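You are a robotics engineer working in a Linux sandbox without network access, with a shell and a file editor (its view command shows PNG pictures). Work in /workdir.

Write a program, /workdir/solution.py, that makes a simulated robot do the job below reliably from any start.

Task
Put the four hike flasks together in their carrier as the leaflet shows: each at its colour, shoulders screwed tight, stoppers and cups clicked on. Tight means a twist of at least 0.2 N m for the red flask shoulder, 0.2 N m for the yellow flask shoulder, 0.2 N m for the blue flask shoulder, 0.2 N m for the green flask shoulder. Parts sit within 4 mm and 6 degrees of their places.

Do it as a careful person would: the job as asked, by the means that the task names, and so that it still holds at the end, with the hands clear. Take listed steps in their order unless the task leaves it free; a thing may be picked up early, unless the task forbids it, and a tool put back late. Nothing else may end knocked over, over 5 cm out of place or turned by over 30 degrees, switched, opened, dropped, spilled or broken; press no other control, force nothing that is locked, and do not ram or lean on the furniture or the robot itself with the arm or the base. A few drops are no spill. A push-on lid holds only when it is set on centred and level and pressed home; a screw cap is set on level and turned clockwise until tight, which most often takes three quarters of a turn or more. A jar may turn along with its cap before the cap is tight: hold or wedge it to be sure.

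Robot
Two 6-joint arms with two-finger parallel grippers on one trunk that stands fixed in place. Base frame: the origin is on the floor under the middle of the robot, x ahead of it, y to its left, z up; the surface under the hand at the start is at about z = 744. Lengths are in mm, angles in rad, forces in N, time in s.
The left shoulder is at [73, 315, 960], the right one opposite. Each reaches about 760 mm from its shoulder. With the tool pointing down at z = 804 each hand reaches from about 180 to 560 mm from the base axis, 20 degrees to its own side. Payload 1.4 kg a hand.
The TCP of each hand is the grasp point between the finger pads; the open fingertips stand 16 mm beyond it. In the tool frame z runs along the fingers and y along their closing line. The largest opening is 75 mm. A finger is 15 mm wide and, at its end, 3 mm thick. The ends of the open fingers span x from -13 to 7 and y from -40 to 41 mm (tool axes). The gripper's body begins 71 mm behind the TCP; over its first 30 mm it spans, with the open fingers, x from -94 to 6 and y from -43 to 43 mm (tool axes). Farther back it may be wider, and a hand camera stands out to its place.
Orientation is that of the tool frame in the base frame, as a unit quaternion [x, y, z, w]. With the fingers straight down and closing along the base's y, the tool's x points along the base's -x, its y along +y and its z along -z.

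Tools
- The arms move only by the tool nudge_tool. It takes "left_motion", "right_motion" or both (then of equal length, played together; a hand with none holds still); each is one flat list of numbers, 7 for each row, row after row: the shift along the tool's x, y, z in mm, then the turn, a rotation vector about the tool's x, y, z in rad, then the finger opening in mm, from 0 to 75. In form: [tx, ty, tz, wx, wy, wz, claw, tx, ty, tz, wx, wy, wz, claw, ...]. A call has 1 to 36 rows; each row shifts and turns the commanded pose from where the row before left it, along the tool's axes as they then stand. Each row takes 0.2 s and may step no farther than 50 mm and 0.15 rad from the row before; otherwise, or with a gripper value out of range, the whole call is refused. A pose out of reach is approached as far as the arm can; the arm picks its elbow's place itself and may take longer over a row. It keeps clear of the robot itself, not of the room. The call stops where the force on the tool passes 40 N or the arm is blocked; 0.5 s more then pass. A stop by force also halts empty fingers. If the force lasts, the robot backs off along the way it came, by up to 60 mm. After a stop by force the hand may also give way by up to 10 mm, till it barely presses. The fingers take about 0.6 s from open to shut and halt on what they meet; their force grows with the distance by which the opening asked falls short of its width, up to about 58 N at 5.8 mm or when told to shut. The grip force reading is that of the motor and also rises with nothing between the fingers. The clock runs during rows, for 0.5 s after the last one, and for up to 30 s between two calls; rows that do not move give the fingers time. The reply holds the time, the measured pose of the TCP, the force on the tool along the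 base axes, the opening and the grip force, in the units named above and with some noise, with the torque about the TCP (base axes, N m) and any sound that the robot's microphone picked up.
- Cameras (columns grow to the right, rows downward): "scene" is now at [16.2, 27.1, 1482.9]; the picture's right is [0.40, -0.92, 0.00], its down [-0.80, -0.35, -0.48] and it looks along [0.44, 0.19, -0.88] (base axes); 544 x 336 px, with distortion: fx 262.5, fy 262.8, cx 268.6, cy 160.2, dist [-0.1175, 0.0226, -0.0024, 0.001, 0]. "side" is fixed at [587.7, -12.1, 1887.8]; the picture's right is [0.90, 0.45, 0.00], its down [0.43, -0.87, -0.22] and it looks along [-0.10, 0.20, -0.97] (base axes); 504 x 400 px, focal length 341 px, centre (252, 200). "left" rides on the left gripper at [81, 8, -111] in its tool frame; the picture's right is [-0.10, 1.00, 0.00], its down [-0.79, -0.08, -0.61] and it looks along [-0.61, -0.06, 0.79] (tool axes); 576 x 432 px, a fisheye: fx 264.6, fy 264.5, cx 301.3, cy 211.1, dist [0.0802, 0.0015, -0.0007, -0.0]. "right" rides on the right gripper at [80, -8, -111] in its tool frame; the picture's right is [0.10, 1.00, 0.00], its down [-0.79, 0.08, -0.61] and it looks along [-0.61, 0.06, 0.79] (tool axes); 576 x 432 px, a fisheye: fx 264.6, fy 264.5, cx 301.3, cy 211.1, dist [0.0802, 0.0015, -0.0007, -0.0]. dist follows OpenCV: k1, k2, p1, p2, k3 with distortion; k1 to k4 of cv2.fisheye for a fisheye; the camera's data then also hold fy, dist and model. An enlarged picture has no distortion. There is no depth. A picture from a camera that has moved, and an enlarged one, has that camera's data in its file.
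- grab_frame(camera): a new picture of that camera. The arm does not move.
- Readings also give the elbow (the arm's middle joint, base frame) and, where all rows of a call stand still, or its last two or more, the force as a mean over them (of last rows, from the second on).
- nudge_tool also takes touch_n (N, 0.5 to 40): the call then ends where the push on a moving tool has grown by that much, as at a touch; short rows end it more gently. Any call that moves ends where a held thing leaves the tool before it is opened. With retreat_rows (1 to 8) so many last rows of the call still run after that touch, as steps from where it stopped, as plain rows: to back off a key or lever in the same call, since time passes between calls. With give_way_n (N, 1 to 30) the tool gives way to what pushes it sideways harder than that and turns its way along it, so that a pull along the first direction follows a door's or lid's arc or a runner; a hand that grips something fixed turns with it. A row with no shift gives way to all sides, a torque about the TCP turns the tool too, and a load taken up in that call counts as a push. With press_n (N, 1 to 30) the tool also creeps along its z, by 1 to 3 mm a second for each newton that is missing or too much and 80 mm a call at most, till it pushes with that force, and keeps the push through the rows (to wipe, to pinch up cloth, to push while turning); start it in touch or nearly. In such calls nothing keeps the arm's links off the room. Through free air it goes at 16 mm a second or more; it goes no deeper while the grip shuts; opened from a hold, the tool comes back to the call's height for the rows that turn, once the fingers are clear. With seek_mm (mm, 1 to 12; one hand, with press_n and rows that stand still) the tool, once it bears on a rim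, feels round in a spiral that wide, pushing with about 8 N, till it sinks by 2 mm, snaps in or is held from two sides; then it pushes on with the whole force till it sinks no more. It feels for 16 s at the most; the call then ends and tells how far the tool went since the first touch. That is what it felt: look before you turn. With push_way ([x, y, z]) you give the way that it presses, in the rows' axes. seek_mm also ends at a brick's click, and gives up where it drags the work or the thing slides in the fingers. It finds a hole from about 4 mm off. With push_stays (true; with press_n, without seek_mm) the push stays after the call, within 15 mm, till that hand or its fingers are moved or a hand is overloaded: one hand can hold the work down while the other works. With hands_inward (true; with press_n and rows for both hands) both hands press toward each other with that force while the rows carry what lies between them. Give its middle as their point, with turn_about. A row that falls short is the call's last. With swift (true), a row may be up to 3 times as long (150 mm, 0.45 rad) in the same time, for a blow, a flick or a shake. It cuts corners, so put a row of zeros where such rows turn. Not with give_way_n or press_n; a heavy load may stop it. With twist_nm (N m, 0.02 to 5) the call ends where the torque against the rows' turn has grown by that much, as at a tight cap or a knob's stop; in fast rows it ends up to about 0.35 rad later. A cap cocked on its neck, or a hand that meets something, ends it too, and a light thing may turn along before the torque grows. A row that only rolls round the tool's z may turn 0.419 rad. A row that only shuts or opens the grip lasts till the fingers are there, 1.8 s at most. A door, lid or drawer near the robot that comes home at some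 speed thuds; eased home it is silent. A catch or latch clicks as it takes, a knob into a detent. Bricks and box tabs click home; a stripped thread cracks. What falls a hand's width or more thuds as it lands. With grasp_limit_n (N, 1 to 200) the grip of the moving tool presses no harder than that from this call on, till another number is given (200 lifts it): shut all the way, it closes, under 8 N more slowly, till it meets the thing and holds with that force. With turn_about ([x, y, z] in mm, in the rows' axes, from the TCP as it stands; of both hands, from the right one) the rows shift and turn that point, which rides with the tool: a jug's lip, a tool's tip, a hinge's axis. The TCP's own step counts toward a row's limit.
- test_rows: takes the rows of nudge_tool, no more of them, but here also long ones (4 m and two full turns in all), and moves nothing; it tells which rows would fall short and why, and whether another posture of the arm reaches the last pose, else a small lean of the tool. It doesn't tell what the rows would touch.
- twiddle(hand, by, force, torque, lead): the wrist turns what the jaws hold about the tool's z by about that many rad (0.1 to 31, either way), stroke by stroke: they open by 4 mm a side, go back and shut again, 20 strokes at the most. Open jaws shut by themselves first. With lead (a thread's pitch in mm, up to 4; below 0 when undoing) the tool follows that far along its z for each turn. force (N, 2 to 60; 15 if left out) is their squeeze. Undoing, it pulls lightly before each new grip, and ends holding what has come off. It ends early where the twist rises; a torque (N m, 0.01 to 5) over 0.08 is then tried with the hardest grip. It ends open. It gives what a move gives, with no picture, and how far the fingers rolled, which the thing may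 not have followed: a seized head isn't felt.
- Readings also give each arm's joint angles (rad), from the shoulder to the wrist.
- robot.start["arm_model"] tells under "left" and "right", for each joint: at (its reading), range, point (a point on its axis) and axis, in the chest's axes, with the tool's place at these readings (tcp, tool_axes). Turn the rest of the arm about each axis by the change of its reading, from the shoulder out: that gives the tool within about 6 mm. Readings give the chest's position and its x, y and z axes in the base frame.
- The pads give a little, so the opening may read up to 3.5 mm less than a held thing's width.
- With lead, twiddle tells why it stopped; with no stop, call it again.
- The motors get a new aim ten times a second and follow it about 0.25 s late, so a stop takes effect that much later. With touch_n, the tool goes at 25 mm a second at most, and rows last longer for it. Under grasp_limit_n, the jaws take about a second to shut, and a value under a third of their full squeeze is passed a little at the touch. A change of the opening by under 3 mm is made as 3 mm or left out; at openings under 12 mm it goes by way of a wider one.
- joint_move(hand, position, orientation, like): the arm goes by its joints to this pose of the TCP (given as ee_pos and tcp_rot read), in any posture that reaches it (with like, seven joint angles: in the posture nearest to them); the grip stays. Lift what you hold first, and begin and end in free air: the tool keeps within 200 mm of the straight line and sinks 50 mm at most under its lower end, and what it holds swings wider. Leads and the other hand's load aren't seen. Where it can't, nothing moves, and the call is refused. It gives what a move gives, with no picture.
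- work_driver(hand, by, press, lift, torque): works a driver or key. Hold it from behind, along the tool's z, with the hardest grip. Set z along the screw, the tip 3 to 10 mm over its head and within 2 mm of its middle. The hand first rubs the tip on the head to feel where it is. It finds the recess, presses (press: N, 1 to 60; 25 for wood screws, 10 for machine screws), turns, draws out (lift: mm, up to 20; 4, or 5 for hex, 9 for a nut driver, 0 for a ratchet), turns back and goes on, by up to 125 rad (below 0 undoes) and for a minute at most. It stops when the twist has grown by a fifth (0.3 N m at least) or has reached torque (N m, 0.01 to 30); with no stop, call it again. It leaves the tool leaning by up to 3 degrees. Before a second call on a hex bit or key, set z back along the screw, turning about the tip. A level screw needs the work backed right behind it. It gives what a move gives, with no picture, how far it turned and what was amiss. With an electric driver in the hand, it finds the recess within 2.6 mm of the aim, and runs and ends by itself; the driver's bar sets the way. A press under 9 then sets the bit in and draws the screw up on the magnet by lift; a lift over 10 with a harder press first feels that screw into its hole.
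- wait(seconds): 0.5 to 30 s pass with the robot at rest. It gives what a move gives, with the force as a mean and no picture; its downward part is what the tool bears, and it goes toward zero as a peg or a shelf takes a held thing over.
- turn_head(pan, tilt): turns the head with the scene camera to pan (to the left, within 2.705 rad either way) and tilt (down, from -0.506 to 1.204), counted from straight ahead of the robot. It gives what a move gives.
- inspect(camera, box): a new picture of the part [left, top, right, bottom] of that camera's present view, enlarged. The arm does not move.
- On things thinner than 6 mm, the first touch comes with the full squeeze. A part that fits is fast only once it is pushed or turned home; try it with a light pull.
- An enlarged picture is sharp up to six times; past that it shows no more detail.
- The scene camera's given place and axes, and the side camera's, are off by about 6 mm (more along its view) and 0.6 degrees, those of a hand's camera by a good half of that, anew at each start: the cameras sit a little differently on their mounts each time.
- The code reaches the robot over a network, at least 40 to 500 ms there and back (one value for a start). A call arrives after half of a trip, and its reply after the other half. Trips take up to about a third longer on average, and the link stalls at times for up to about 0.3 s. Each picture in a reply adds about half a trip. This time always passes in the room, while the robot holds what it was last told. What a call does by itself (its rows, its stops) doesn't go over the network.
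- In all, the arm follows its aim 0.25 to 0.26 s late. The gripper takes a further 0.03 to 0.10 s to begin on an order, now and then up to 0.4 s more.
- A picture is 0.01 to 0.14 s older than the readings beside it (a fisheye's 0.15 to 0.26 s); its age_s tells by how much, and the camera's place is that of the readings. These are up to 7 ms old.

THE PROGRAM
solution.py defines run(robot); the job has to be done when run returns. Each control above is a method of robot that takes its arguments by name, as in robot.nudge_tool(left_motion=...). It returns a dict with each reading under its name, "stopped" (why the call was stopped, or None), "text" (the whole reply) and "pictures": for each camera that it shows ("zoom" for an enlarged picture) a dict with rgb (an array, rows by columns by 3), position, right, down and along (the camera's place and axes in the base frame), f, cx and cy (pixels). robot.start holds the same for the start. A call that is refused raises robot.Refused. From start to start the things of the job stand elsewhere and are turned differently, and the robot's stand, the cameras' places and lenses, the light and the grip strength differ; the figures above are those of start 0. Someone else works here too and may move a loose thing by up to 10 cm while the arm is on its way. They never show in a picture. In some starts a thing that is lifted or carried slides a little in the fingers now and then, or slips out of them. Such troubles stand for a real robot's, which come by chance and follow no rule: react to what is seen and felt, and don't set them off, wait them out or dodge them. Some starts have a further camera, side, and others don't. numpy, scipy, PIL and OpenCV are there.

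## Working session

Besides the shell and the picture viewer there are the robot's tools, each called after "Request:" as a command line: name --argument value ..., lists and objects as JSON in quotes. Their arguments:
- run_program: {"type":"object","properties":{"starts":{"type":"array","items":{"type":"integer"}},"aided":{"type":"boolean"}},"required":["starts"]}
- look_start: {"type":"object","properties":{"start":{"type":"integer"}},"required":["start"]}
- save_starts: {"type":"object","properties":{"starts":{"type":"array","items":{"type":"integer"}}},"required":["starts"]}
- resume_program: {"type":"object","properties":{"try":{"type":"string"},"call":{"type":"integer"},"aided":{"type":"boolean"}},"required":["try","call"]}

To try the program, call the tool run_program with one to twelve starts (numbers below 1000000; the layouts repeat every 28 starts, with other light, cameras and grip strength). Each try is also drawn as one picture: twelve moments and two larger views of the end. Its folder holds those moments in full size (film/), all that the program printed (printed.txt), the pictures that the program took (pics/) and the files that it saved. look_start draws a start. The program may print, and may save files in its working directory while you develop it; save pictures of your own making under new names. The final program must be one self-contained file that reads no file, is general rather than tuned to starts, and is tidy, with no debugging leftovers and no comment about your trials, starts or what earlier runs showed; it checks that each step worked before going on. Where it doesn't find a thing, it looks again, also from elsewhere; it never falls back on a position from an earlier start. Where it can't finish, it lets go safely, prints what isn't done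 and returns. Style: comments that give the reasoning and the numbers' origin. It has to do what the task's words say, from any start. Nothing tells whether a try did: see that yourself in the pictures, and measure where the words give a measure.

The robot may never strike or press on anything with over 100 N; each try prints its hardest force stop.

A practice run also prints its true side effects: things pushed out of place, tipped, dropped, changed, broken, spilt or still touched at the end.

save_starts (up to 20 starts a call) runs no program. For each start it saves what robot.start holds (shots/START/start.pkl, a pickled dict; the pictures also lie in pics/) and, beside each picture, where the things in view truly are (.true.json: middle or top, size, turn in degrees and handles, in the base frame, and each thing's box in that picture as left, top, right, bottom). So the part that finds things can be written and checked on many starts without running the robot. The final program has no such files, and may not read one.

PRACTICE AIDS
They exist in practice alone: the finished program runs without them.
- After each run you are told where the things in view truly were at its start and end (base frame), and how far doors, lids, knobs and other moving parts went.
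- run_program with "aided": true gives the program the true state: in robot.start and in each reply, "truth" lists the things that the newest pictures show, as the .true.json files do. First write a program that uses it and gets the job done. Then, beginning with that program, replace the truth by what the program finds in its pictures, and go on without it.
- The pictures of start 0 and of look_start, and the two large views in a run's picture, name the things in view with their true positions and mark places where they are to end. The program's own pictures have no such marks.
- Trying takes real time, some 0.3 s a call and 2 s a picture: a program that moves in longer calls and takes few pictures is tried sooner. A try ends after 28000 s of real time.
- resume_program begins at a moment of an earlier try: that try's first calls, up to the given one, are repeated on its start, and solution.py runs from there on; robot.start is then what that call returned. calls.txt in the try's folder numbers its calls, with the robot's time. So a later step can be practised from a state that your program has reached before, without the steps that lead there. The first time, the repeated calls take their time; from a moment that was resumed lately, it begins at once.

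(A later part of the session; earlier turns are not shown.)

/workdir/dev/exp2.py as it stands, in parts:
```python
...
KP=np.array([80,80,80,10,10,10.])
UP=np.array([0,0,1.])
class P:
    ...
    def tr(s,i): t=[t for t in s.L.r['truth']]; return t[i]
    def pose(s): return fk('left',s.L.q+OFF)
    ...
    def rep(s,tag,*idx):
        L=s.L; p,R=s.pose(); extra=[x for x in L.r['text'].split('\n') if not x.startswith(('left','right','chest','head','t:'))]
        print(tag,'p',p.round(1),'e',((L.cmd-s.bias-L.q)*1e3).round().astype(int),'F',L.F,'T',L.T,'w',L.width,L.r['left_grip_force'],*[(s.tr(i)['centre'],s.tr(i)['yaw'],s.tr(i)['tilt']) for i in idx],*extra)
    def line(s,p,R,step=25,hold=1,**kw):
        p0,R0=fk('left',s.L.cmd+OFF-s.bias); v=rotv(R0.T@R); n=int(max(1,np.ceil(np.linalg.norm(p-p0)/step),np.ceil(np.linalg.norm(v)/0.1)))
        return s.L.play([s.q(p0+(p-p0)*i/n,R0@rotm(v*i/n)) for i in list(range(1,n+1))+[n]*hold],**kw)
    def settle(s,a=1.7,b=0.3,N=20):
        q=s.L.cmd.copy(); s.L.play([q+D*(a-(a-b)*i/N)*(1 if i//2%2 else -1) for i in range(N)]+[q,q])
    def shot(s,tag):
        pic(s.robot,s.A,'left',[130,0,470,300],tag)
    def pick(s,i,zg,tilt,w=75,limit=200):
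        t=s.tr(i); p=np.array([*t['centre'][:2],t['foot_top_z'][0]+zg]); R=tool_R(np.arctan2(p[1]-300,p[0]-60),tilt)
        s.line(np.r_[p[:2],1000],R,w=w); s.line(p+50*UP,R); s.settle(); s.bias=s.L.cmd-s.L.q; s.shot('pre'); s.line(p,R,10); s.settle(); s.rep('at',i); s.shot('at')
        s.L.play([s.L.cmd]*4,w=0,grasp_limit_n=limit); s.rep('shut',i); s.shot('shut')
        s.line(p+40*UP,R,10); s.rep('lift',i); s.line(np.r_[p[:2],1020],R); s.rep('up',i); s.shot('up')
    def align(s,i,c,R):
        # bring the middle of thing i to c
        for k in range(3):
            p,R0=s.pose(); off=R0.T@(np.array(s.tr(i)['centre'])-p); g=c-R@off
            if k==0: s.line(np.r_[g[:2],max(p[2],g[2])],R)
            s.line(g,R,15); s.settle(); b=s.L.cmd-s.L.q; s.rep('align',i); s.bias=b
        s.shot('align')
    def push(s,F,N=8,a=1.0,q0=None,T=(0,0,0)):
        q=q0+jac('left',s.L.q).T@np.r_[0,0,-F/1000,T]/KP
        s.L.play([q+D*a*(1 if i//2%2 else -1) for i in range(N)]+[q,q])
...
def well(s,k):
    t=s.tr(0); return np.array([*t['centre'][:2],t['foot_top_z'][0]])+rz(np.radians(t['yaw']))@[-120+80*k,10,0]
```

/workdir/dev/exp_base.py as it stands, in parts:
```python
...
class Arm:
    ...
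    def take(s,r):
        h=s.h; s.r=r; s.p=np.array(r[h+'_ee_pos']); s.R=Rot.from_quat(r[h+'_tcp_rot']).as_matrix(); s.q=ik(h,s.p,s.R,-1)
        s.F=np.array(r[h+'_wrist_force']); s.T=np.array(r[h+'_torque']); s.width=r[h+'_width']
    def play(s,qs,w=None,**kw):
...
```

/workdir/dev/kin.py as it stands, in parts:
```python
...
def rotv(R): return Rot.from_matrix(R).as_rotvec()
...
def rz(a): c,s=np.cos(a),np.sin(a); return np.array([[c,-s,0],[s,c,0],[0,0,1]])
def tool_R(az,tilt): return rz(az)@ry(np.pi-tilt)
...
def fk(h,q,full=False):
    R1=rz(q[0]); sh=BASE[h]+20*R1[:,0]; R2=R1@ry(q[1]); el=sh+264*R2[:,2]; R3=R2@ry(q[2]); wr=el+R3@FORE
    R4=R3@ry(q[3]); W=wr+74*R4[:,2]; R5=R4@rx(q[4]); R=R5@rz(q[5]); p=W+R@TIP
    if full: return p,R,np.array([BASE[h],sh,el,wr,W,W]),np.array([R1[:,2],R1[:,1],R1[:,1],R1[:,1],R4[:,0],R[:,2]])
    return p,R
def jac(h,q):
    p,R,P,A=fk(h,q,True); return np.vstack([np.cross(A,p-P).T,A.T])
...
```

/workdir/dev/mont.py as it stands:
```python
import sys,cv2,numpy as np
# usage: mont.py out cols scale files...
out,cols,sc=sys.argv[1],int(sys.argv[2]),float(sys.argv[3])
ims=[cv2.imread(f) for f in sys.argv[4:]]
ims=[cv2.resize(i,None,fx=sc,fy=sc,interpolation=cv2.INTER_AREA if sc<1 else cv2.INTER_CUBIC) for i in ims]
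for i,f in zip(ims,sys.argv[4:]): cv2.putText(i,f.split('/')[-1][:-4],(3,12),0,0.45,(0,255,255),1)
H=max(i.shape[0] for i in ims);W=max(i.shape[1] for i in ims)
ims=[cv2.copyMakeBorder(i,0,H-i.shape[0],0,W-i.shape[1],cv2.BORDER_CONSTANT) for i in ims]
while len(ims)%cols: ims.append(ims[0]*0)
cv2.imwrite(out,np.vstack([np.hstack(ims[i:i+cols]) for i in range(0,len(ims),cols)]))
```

```bash
cd /workdir; python - <<'EOF'
s=open('dev/exp2.py').read()
s=s.replace("def pick(s,i,zg,tilt,w=75,limit=200):","def pick(s,i,zg,tilt,w=75,limit=200,daz=0,top=1020):").replace("R=tool_R(np.arctan2(p[1]-300,p[0]-60),tilt)\n        s.line(np.r_[p[:2],1000]","R=tool_R(np.arctan2(p[1]-300,p[0]-60)+daz,tilt)\n        s.line(np.r_[p[:2],top]").replace("s.line(np.r_[p[:2],1020],R); s.rep('up',i)","s.line(np.r_[p[:2],top],R); s.rep('up',i)")
s=s.replace("    def shot(s,tag):","""    def sync(s):
        L=s.L; p,R=fk('left',L.cmd); t=L.r['t']; r=s.robot.joint_move(hand='left',position=[float(x) for x in p],orientation=[float(x) for x in Rot.from_matrix(R).as_quat()]); L.take(r); s.rep('sync %.1f'%(r['t']-t))
    def shot(s,tag):""")
open('dev/exp2.py','w').write(s)
EOF
cat > dev/e6.py <<'EOF'
def main(robot):
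    s=P(robot); L=s.L; W=well(s,1)
    s.sync(); s.settle(); s.rep('settled')
    p0,R0=fk('left',L.cmd)
    for p,az,t in (([277,269,757],-.15,.35),([277,269,757],-.15,.0),([260,269,757],0,.0),([300,269,757],0,.35),([310,269,757],0,.35),([270,100,757],0,.7),([189,532,757],0,0),([250,200,870],0,.7),([250,100,850],0,.7)):
        R=tool_R(az,t); r=robot.test_rows(left_motion=[float(x) for x in list(R0.T@(p-p0))+list(rotv(R0.T@R))+[75]]); print(p+R@[83,8,-120],r['text'][:300],list(r.keys()))
    s.pick(12,18,0.35,daz=1.0,top=960)
    R=tool_R(np.arctan2(W[1]-300,W[0]-60)+0.8,0.35); c=np.array(s.tr(3)['centre'])
    s.align(12,c+[0,0,63+20+35],R)
    p,R=s.pose()
    for d in (10,20,30,35,40,45,50):
        s.line(p-d*UP,R,5); s.settle(1.1,0.5,8); s.rep('down %d'%d,12,3,0)
    q0=L.q+s.bias
    for F in (5,10): s.push(F,q0=q0); s.rep('push %d'%F,12,3,0)
    s.shot('in')
EOF
cat dev/kin.py dev/exp_base.py dev/exp2.py dev/e6.py > solution.py
cat > dev/show.sh <<'EOF'
d=$(ls -d /workdir/runs/* | tail -1); sed 's/  */ /g; s/\.0\b//g; s/(\[492, 189, 764\], -88, 0)//' $d/printed.txt; tail -1 $d/calls.txt
EOF
```

```text
(no output)
```

Request:
resume_program --try "011_start0" --call 98 --aided true

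```text
start 0: the program ran to its end; ended at 306 s after 48 calls; force stops 0; side effects: flask shoulder yellow is still touched; picture: runs/012_start0/film.png
truly, at the start (base frame, mm): flask carrier middle [492.0, 189.0, 764.0], turned -88.0 degrees; red flask case middle [518.0, 518.0, 807.0], turned 1.0 degrees; flask liner middle [502.0, -258.0, 817.0], turned 17.0 degrees; yellow flask case middle [533.0, 414.0, 807.0], turned 107.0 degrees; flask liner middle [607.0, 141.0, 817.0], turned 63.0 degrees; blue flask case middle [328.0, 557.0, 807.0], turned -89.0 degrees; flask liner middle [491.0, -172.0, 817.0], turned -16.0 degrees; green flask case middle [625.0, 663.0, 807.0], turned 148.0 degrees; flask liner middle [509.0, -71.0, 817.0], turned -71.0 degrees; red flask shoulder middle [311.0, 469.0, 764.0], turned -5.0 degrees; flask stopper middle [426.0, 406.0, 759.0], turned 69.0 degrees; red flask cup middle [332.0, -217.0, 768.0], turned -93.0 degrees; yellow flask shoulder middle [275.0, 269.0, 764.0], turned 17.0 degrees; flask stopper middle [365.0, 265.0, 759.0], turned -75.0 degrees; yellow flask cup middle [307.0, -98.0, 768.0], turned 30.0 degrees; blue flask shoulder middle [236.0, 580.0, 764.0], turned -11.0 degrees
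truly, at the end (base frame, mm): flask carrier middle [492.0, 189.0, 764.0], turned -88.0 degrees; red flask case middle [518.0, 518.0, 807.0], turned 1.0 degrees; flask liner middle [502.0, -258.0, 817.0], turned 17.0 degrees; yellow flask case middle [501.0, 228.0, 814.0], turned 82.0 degrees; flask liner middle [500.0, 228.0, 830.0], turned 67.0 degrees; blue flask case middle [328.0, 557.0, 807.0], turned -89.0 degrees; flask liner middle [491.0, -172.0, 817.0], turned -16.0 degrees; green flask case middle [625.0, 663.0, 807.0], turned 148.0 degrees; flask liner middle [509.0, -71.0, 817.0], turned -71.0 degrees; red flask shoulder middle [311.0, 469.0, 764.0], turned -5.0 degrees; flask stopper middle [426.0, 406.0, 759.0], turned 69.0 degrees; red flask cup middle [332.0, -217.0, 768.0], turned -93.0 degrees; yellow flask shoulder middle [500.0, 228.0, 891.0], turned 5.0 degrees; flask stopper middle [365.0, 265.0, 759.0], turned -75.0 degrees; yellow flask cup middle [307.0, -98.0, 768.0], turned 30.0 degrees; blue flask shoulder middle [236.0, 580.0, 764.0], turned -11.0 degrees
271.  269.  796.5] e [  3 -14 -16  21   0   3] F [ 0.2 -0.1 -4.5] T [-0.05 -0.07 -0.01] w 58.1 57.7 ([273.0, 269.0, 800.0], 17.0, 1)
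up p [275.8 268.5 953.2] e [  0 -11 -19  24  -2  -3] F [ 0.9  1.  -4.1] T [-0.04 -0.07 -0.07] w 58.1 57.2 ([275.0, 268.0, 958.0], 17.0, 1)
align p [500.6 227.8 927.8] e [ 2 -2  6 -6 -4  0] F [ 0.5 -0.2  0.5] T [ 0.01 -0.01 -0.01] w 58.1 57.9 ([499.0, 227.0, 929.0], 5.0, 0)
align p [500.2 231.6 928. ] e [ -3  -1 -10   3   2   1] F [-4.   0.9 -1.1] T [ 0.02 -0.02 -0.01] w 58.1 57.5 ([499.0, 231.0, 929.0], 5.0, 1)
align p [502.1 229.  931.2] e [1 0 1 3 2 4] F [-1.6  0.5 -0.7] T [-0.03 -0.02 -0.02] w 58.1 58.1 ([501.0, 229.0, 932.0], 5.0, 0)
down 10 p [502.  229.7 922.3] e [-2  2  2 -3  0  0] F [ 4.7 -0.3  0.7] T [0.02 0.07 0.02] w 58.1 58.0 ([501.0, 228.0, 923.0], 5.0, 0) ([500.0, 229.0, 814.0], 82.0, 0) ([492.0, 189.0, 764.0], -88.0, 0)
down 20 p [503.3 228.5 915.9] e [ 1  5 10 -7  2  1] F [-1.1 -0.4 -1.6] T [ 0.    0.01 -0.05] w 58.1 58.3 ([502.0, 228.0, 917.0], 5.0, 1) ([500.0, 229.0, 814.0], 82.0, 0) ([492.0, 189.0, 764.0], -88.0, 0)
down 30 p [502.7 228.6 906.6] e [ 1  9  5 -6  0  0] F [-0.4 -0.2  0. ] T [0.03 0.03 0.02] w 58.1 57.9 ([501.0, 228.0, 908.0], 5.0, 1) ([500.0, 229.0, 814.0], 82.0, 0) ([492.0, 189.0, 764.0], -88.0, 0)
down 35 p [502.1 228.9 901.5] e [ 0 15 -5  1  0  1] F [-0.8  0.   0.4] T [-0.03  0.05  0.  ] w 58.1 57.8 ([501.0, 228.0, 903.0], 5.0, 1) ([500.0, 229.0, 814.0], 82.0, 0) ([492.0, 189.0, 764.0], -88.0, 0)
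down 40 p [501.7 228.2 895.5] e [ 2  9  3 -7  0 -1] F [-4.   1.4 -1.2] T [-0.01  0.01  0.01] w 58.1 58.4 ([501.0, 228.0, 896.0], 5.0, 0) ([500.0, 229.0, 814.0], 82.0, 0) ([492.0, 189.0, 764.0], -88.0, 0)
down 45 p [501.4 228.  891.7] e [ 3 12  2 -8  1  0] F [-3.9  1.9 -0.6] T [-0.01 -0.02 -0.03] w 58.1 58.2 ([500.0, 228.0, 893.0], 5.0, 0) ([500.0, 229.0, 814.0], 82.0, 0) ([492.0, 189.0, 764.0], -88.0, 0)
down 50 p [501.3 228.3 889.8] e [  2  18   4 -13   0  -1] F [-1.7  0.2  2.1] T [ 0.    0.12 -0.02] w 58.1 58.0 ([500.0, 228.0, 891.0], 5.0, 0) ([501.0, 229.0, 814.0], 82.0, 0) ([492.0, 189.0, 764.0], -88.0, 0)
push 5 p [501.1 228.5 889.5] e [ 0 23 22  7  6  0] F [0.9 0.3 3.2] T [0.01 0.07 0.  ] w 58.1 57.5 ([500.0, 228.0, 891.0], 5.0, 0) ([501.0, 229.0, 814.0], 82.0, 0) ([492.0, 189.0, 764.0], -88.0, 0)
push 10 p [500.7 228.3 888.5] e [ 0 49 37 20 12 -2] F [0.5 0.4 9.6] T [0.01 0.17 0.04] w 58.1 58.2 ([500.0, 228.0, 891.0], 5.0, 0) ([501.0, 229.0, 814.0], 82.0, 0) ([492.0, 189.0, 764.0], -88.0, 0)
```

```bash
cd /workdir; bash dev/show.sh; d=$(ls -d runs/* | tail -1); python dev/mont.py pics/m.png 4 0.7 $(ls $d/pics/*zoom.png | tail -n 4)
```

```text
sync 0.9 p [ 510.8 225. 1007.1] e [ 1 0 5 0 0 -1] F [-0.3 0.7 0.8] T [-0.03 0. 0.01] w 75.1 0
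settled p [ 509.7 224.6 1006.1] e [ 3 -2 6 -6 1 2] F [-2.7 0.8 -2.6] T [ 0.01 -0.03 0.01] w 75.1 0.2
[160.42 294.71 841.26] left hand would fall short: row 1 (row 1: the arm would meet the robot's body; short by 39 mm and 0.035 rad; no clear posture reaches the last pose from here; it does with the tool turned by [0.035, 0.262, 0] rad about the base axes) ['stopped', 'text', 'left hand would fall short', 'truth', 'pictures']
[196.13 289.31 877. ] every row is in reach ['stopped', 'text', 'every row is in reach', 'truth', 'pictures']
[177. 277. 877.] every row is in reach ['stopped', 'text', 'every row is in reach', 'truth', 'pictures']
[180.88 277. 841.26] left hand would fall short: row 1 (row 1: the arm would meet the robot's body; short by 4 mm and 0 rad; no clear posture reaches the last pose from here; it does with the tool turned by [-0.175, 0.192, -0.07] rad about the base axes) ['stopped', 'text', 'left hand would fall short', 'truth', 'pictures']
[190.88 277. 841.26] every row is in reach ['stopped', 'text', 'every row is in reach', 'truth', 'pictures']
[129.21 108. 795.31] left hand would fall short: row 1 (row 1: the arm would meet the robot's body; short by 79 mm and 0.035 rad; no clear posture reaches the last pose from here) ['stopped', 'text', 'left hand would fall short', 'truth', 'pictures']
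[106. 540. 877.] every row is in reach ['stopped', 'text', 'every row is in reach', 'truth', 'pictures']
[109.21 208. 908.31] every row is in reach ['stopped', 'text', 'every row is in reach', 'truth', 'pictures']
[109.21 108. 888.31] every row is in reach ['stopped', 'text', 'every row is in reach', 'truth', 'pictures']
at p [273.5 268.6 761.9] e [ 2 3 -4 -1 0 3] F [-2.4 1.1 0.4] T [-0.02 -0.02 0. ] w 75.1 0 ([275, 269, 764], 17, 0)
shut p [273.6 268.6 761.9] e [ 2 3 -4 -1 0 3] F [-1.7 0.3 0.9] T [0. 0.05 0.01] w 58.1 58.6 ([276, 269, 765], 17, 0)
lift p [271. 269. 796.5] e [ 3 -14 -16 21 0 3] F [ 0.2 -0.1 -4.5] T [-0.05 -0.07 -0.01] w 58.1 57.7 ([273, 269, 800], 17, 1)
up p [275.8 268.5 953.2] e [ 0 -11 -19 24 -2 -3] F [ 0.9 1. -4.1] T [-0.04 -0.07 -0.07] w 58.1 57.2 ([275, 268, 958], 17, 1)
align p [500.6 227.8 927.8] e [ 2 -2 6 -6 -4 0] F [ 0.5 -0.2 0.5] T [ 0.01 -0.01 -0.01] w 58.1 57.9 ([499, 227, 929], 5, 0)
align p [500.2 231.6 928. ] e [ -3 -1 -10 3 2 1] F [-4. 0.9 -1.1] T [ 0.02 -0.02 -0.01] w 58.1 57.5 ([499, 231, 929], 5, 1)
align p [502.1 229. 931.2] e [1 0 1 3 2 4] F [-1.6 0.5 -0.7] T [-0.03 -0.02 -0.02] w 58.1 58.1 ([501, 229, 932], 5, 0)
down 10 p [502. 229.7 922.3] e [-2 2 2 -3 0 0] F [ 4.7 -0.3 0.7] T [0.02 0.07 0.02] w 58.1 58 ([501, 228, 923], 5, 0) ([500, 229, 814], 82, 0) 
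down 20 p [503.3 228.5 915.9] e [ 1 5 10 -7 2 1] F [-1.1 -0.4 -1.6] T [ 0. 0.01 -0.05] w 58.1 58.3 ([502, 228, 917], 5, 1) ([500, 229, 814], 82, 0) 
down 30 p [502.7 228.6 906.6] e [ 1 9 5 -6 0 0] F [-0.4 -0.2 0. ] T [0.03 0.03 0.02] w 58.1 57.9 ([501, 228, 908], 5, 1) ([500, 229, 814], 82, 0) 
down 35 p [502.1 228.9 901.5] e [ 0 15 -5 1 0 1] F [-0.8 0. 0.4] T [-0.03 0.05 0. ] w 58.1 57.8 ([501, 228, 903], 5, 1) ([500, 229, 814], 82, 0) 
down 40 p [501.7 228.2 895.5] e [ 2 9 3 -7 0 -1] F [-4. 1.4 -1.2] T [-0.01 0.01 0.01] w 58.1 58.4 ([501, 228, 896], 5, 0) ([500, 229, 814], 82, 0) 
down 45 p [501.4 228. 891.7] e [ 3 12 2 -8 1 0] F [-3.9 1.9 -0.6] T [-0.01 -0.02 -0.03] w 58.1 58.2 ([500, 228, 893], 5, 0) ([500, 229, 814], 82, 0) 
down 50 p [501.3 228.3 889.8] e [ 2 18 4 -13 0 -1] F [-1.7 0.2 2.1] T [ 0. 0.12 -0.02] w 58.1 58 ([500, 228, 891], 5, 0) ([501, 229, 814], 82, 0) 
push 5 p [501.1 228.5 889.5] e [ 0 23 22 7 6 0] F [0.9 0.3 3.2] T [0.01 0.07 0. ] w 58.1 57.5 ([500, 228, 891], 5, 0) ([501, 229, 814], 82, 0) 
push 10 p [500.7 228.3 888.5] e [ 0 49 37 20 12 -2] F [0.5 0.4 9.6] T [0.01 0.17 0.04] w 58.1 58.2 ([500, 228, 891], 5, 0) ([501, 229, 814], 82, 0) 
146 305.7 s inspect
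```

View /workdir/pics/m.png

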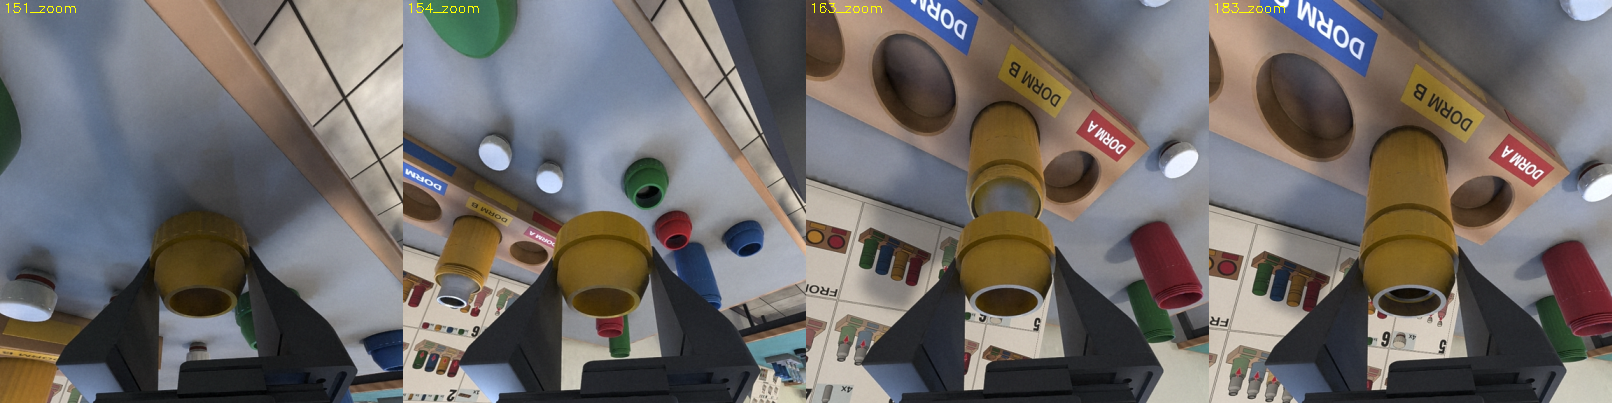

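```bash
cd /workdir; cat > dev/e7.py <<'EOF'
def main(robot):
    s=P(robot); L=s.L; W=well(s,1)
    s.sync()
    c=np.array(s.tr(12)['centre'])+[.5,.3,0]; p0,R0=s.pose(); F=10
    def q_at(a,F,dz=0):
        q=s.q(c+rz(-a)@(p0-c)+dz*UP,rz(-a)@R0); return q+jac('left',q).T@np.r_[0,0,-F/1000,0,0,0]/KP
    for k in range(7):
        for a in (0.4,.8,1.2,1.6):
            L.play([q_at(x,F) for x in np.linspace(a-.4,a,6)]+[q_at(a,F)]*2); s.rep('k%d a%.1f'%(k,a),12,3)
        L.play([q_at(1.6,0)]*2); L.play([L.cmd]*2,w=75)
        p0[2]+=s.tr(12)['centre'][2]-c[2]; c[2]=s.tr(12)['centre'][2]
        L.play([q_at(x,0,3) for x in np.linspace(1.6,0,16)]+[q_at(0,0)]); s.settle(1.2,.4,12); L.play([L.cmd]*3,w=0)
    s.shot('end')
EOF
cat dev/kin.py dev/exp_base.py dev/exp2.py dev/e7.py > solution.py
```

```text
(no output)
```

Request:
resume_program --try "012_start0" --call 146 --aided true

```text
start 0: the program ran to its end; ended at 456 s after 65 calls; force stops 0; side effects: flask shoulder yellow is still touched; picture: runs/013_start0/film.png
truly, at the start (base frame, mm): flask carrier middle [492.0, 189.0, 764.0], turned -88.0 degrees; red flask case middle [518.0, 518.0, 807.0], turned 1.0 degrees; flask liner middle [502.0, -258.0, 817.0], turned 17.0 degrees; yellow flask case middle [533.0, 414.0, 807.0], turned 107.0 degrees; flask liner middle [607.0, 141.0, 817.0], turned 63.0 degrees; blue flask case middle [328.0, 557.0, 807.0], turned -89.0 degrees; flask liner middle [491.0, -172.0, 817.0], turned -16.0 degrees; green flask case middle [625.0, 663.0, 807.0], turned 148.0 degrees; flask liner middle [509.0, -71.0, 817.0], turned -71.0 degrees; red flask shoulder middle [311.0, 469.0, 764.0], turned -5.0 degrees; flask stopper middle [426.0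, 406.0, 759.0], turned 69.0 degrees; red flask cup middle [332.0, -217.0, 768.0], turned -93.0 degrees; yellow flask shoulder middle [275.0, 269.0, 764.0], turned 17.0 degrees; flask stopper middle [365.0, 265.0, 759.0], turned -75.0 degrees; yellow flask cup middle [307.0, -98.0, 768.0], turned 30.0 degrees; blue flask shoulder middle [236.0, 580.0, 764.0], turned -11.0 degrees
truly, at the end (base frame, mm): flask carrier middle [492.0, 189.0, 764.0], turned -88.0 degrees; red flask case middle [518.0, 518.0, 807.0], turned 1.0 degrees; flask liner middle [502.0, -258.0, 817.0], turned 17.0 degrees; yellow flask case middle [501.0, 229.0, 814.0], turned 60.0 degrees; flask liner middle [502.0, 229.0, 830.0], turned 46.0 degrees; blue flask case middle [328.0, 557.0, 807.0], turned -89.0 degrees; flask liner middle [491.0, -172.0, 817.0], turned -16.0 degrees; green flask case middle [625.0, 663.0, 807.0], turned 148.0 degrees; flask liner middle [509.0, -71.0, 817.0], turned -71.0 degrees; red flask shoulder middle [311.0, 469.0, 764.0], turned -5.0 degrees; flask stopper middle [426.0, 406.0, 759.0], turned 69.0 degrees; red flask cup middle [332.0, -217.0, 768.0], turned -93.0 degrees; yellow flask shoulder middle [502.0, 229.0, 886.0], turned 88.0 degrees; flask stopper middle [365.0, 265.0, 759.0], turned -75.0 degrees; yellow flask cup middle [307.0, -98.0, 768.0], turned 30.0 degrees; blue flask shoulder middle [236.0, 580.0, 764.0], turned -11.0 degrees
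   0.06  0.1 ] w 57.8 57.9 ([502.0, 228.0, 888.0], 47.0, 1) ([502.0, 228.0, 814.0], 71.0, 0)
k3 a1.2 p [501.7 227.6 887.9] e [ 2 57 35 39  6 20] F [-4.7  0.3  8.5] T [-0.09  0.07  0.11] w 57.8 57.8 ([501.0, 228.0, 888.0], 24.0, 1) ([501.0, 228.0, 814.0], 71.0, 1)
k3 a1.6 p [501.5 227.6 887.9] e [ 1 58 32 32 -2 18] F [-7.6  0.3  7.4] T [-0.11  0.07  0.09] w 57.8 58.3 ([500.0, 228.0, 888.0], 1.0, 1) ([501.0, 228.0, 814.0], 71.0, 1)
k4 a0.4 p [502.3 227.9 888.9] e [ 3 47 55 15 19 18] F [ 4.6 -0.5 12.5] T [-0.19  0.04  0.1 ] w 58.1 58.1 ([502.0, 227.0, 888.0], -22.0, 1) ([501.0, 228.0, 815.0], 68.0, 1)
k4 a0.8 p [502.5 227.7 888.6] e [ 1 47 55 22 10 20] F [ 3.6 -1.2 13.4] T [-0.18  0.04  0.14] w 58.1 57.9 ([502.0, 227.0, 888.0], -44.0, 1) ([502.0, 228.0, 814.0], 67.0, 1)
k4 a1.2 p [500.7 227.3 888.3] e [ 2 59 34 35  2 20] F [-6.1  1.1  8.3] T [-0.18 -0.02  0.15] w 58.1 58.2 ([500.0, 227.0, 888.0], -67.0, 1) ([501.0, 228.0, 814.0], 66.0, 1)
k4 a1.6 p [499.6 227.2 888.4] e [ 4 67 20 37  0 20] F [-6.4  0.5  7.6] T [-0.11  0.04  0.09] w 58.1 57.8 ([499.0, 226.0, 888.0], -90.0, 2) ([500.0, 228.0, 815.0], 65.0, 2)
k5 a0.4 p [501.8 228.2 888.2] e [ 1 54 46 22 14 20] F [ 3.9 -1.2 12.3] T [-0.25 -0.06  0.17] w 58.1 57.7 ([502.0, 228.0, 887.0], -112.0, 1) ([502.0, 229.0, 814.0], 65.0, 1)
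k5 a0.8 p [501.6 227.5 888.3] e [ 2 53 48 24 10 19] F [ 2.7 -0.2 10.3] T [-0.19 -0.03  0.13] w 58.1 57.9 ([502.0, 227.0, 887.0], -135.0, 1) ([501.0, 228.0, 814.0], 64.0, 1)
k5 a1.2 p [500.4 227.8 888. ] e [ 3 67 23 45  7 21] F [-6.6  0.   8.1] T [-0.11  0.04  0.15] w 58.1 58.2 ([500.0, 226.0, 887.0], -158.0, 1) ([501.0, 228.0, 815.0], 64.0, 1)
k5 a1.6 p [500.6 228.2 887.7] e [-1 61 30 30 -6 20] F [-6.6  0.2  8.1] T [-0.1   0.07  0.12] w 58.1 57.1 ([500.0, 227.0, 887.0], 179.0, 1) ([501.0, 228.0, 814.0], 63.0, 1)
k6 a0.4 p [502.5 227.9 887.2] e [ 2 50 52 19 16 21] F [ 4.3 -1.3 12.5] T [-0.22 -0.06  0.13] w 58.1 58.2 ([502.0, 227.0, 886.0], 157.0, 1) ([502.0, 228.0, 814.0], 63.0, 1)
k6 a0.8 p [502.4 227.3 887. ] e [ 2 50 52 24  8 19] F [ 2.6 -0.2 11. ] T [-0.17 -0.05  0.12] w 58.1 58.6 ([502.0, 227.0, 886.0], 134.0, 1) ([501.0, 228.0, 814.0], 62.0, 1)
k6 a1.2 p [501.  227.6 887. ] e [ 2 62 31 40  6 22] F [-6.4  0.1  8.1] T [-0.13  0.04  0.07] w 58.1 57.4 ([500.0, 227.0, 886.0], 111.0, 1) ([501.0, 228.0, 814.0], 61.0, 1)
k6 a1.6 p [500.3 227.  887. ] e [ 3 68 20 40  0 25] F [-6.3  0.   8.1] T [-0.08  0.06  0.13] w 58.1 58.1 ([499.0, 226.0, 886.0], 88.0, 2) ([500.0, 228.0, 815.0], 61.0, 2)
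```

```bash
cd /workdir; bash dev/show.sh | head -22
```

```text
sync 1.1 p [501.6 228.7 889.6] e [0 2 5 3 3 1] F [1.4 0. 3.1] T [-0.06 0.14 0.02] w 58.1 58.3
k0 a0.4 p [501.8 228.5 888. ] e [ 1 40 52 19 15 18] F [ 6. -0.5 11.5] T [-0.11 0.08 0.13] w 58.1 58.1 ([501, 228, 891], -17, 0) ([501, 228, 814], 81, 0)
k0 a0.8 p [502. 228.2 887.9] e [ 1 40 52 25 11 16] F [ 1.6 -0.9 10.7] T [-0.15 0.08 0.11] w 58.1 57.8 ([501, 228, 890], -40, 0) ([501, 228, 814], 81, 0)
k0 a1.2 p [501. 228.5 887.8] e [ 1 55 25 48 8 19] F [-3.1 -0.1 8. ] T [-0.06 0.1 0.09] w 58.1 57.3 ([500, 228, 890], -63, 1) ([501, 228, 814], 80, 1)
k0 a1.6 p [500.7 227.6 888. ] e [ 4 59 18 46 5 23] F [-3.9 0.1 7.7] T [-0.1 0.09 0.09] w 58.1 57.6 ([499, 228, 890], -86, 1) ([500, 228, 814], 80, 1)
k1 a0.4 p [503.1 227.7 890.5] e [ 2 47 54 21 16 17] F [ 4. -0.2 12.4] T [-0.21 -0.01 0.11] w 57.8 57.9 ([501, 227, 890], -108, 1) ([501, 228, 814], 77, 1)
k1 a0.8 p [503.7 226.7 890.3] e [ 3 43 60 23 11 24] F [ 5.5 -0.9 11.6] T [-0.13 0.05 0.1 ] w 57.8 57.9 ([502, 227, 890], -131, 1) ([501, 228, 814], 75, 1)
k1 a1.2 p [502.1 227.2 889.9] e [ 0 60 30 46 -1 23] F [-4.4 0.6 8.7] T [-0.14 0.04 0.13] w 57.8 58 ([500, 227, 890], -154, 1) ([501, 228, 814], 75, 1)
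k1 a1.6 p [501.1 226.3 889.8] e [ 3 59 29 35 -6 20] F [-6.7 0.2 7.9] T [-0.11 0.06 0.05] w 57.8 58.2 ([499, 227, 890], -177, 2) ([500, 228, 815], 74, 1)
k2 a0.4 p [503. 228. 889.1] e [ 2 45 56 18 18 21] F [ 4.4 -1.2 11.8] T [-0.2 -0.02 0.14] w 57.8 58.1 ([502, 227, 889], 161, 1) ([502, 228, 814], 73, 1)
k2 a0.8 p [502.9 227.8 888.7] e [ 0 45 55 24 7 15] F [ 4.3 -0.7 13.2] T [-0.15 0.07 0.07] w 57.8 57.5 ([502, 227, 889], 138, 1) ([502, 228, 814], 73, 1)
k2 a1.2 p [501.2 227.3 888.8] e [ 2 59 32 40 4 20] F [-4.7 1.7 8.4] T [-0.11 0.04 0.11] w 57.8 57.6 ([500, 227, 889], 115, 1) ([501, 228, 814], 73, 1)
k2 a1.6 p [500.4 227.2 888.9] e [ 3 64 22 38 -2 17] F [-6.6 0.2 7.4] T [-0.1 0.09 0.07] w 57.8 58.2 ([499, 227, 889], 92, 1) ([500, 228, 815], 72, 1)
k3 a0.4 p [502.8 228.1 888.1] e [ 3 43 60 13 21 20] F [ 4.8 -1.7 12.5] T [-0.18 0. 0.09] w 57.8 57.3 ([502, 228, 888], 70, 1) ([502, 228, 814], 71, 0)
k3 a0.8 p [502.9 228. 888. ] e [ 2 43 59 19 13 18] F [ 4.5 -1.1 11.3] T [-0.2 0.06 0.1 ] w 57.8 57.9 ([502, 228, 888], 47, 1) ([502, 228, 814], 71, 0)
k3 a1.2 p [501.7 227.6 887.9] e [ 2 57 35 39 6 20] F [-4.7 0.3 8.5] T [-0.09 0.07 0.11] w 57.8 57.8 ([501, 228, 888], 24, 1) ([501, 228, 814], 71, 1)
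k3 a1.6 p [501.5 227.6 887.9] e [ 1 58 32 32 -2 18] F [-7.6 0.3 7.4] T [-0.11 0.07 0.09] w 57.8 58.3 ([500, 228, 888], 1, 1) ([501, 228, 814], 71, 1)
k4 a0.4 p [502.3 227.9 888.9] e [ 3 47 55 15 19 18] F [ 4.6 -0.5 12.5] T [-0.19 0.04 0.1 ] w 58.1 58.1 ([502, 227, 888], -22, 1) ([501, 228, 815], 68, 1)
k4 a0.8 p [502.5 227.7 888.6] e [ 1 47 55 22 10 20] F [ 3.6 -1.2 13.4] T [-0.18 0.04 0.14] w 58.1 57.9 ([502, 227, 888], -44, 1) ([502, 228, 814], 67, 1)
k4 a1.2 p [500.7 227.3 888.3] e [ 2 59 34 35 2 20] F [-6.1 1.1 8.3] T [-0.18 -0.02 0.15] w 58.1 58.2 ([500, 227, 888], -67, 1) ([501, 228, 814], 66, 1)
k4 a1.6 p [499.6 227.2 888.4] e [ 4 67 20 37 0 20] F [-6.4 0.5 7.6] T [-0.11 0.04 0.09] w 58.1 57.8 ([499, 226, 888], -90, 2) ([500, 228, 815], 65, 2)
k5 a0.4 p [501.8 228.2 888.2] e [ 1 54 46 22 14 20] F [ 3.9 -1.2 12.3] T [-0.25 -0.06 0.17] w 58.1 57.7 ([502, 228, 887], -112, 1) ([502, 229, 814], 65, 1)
```

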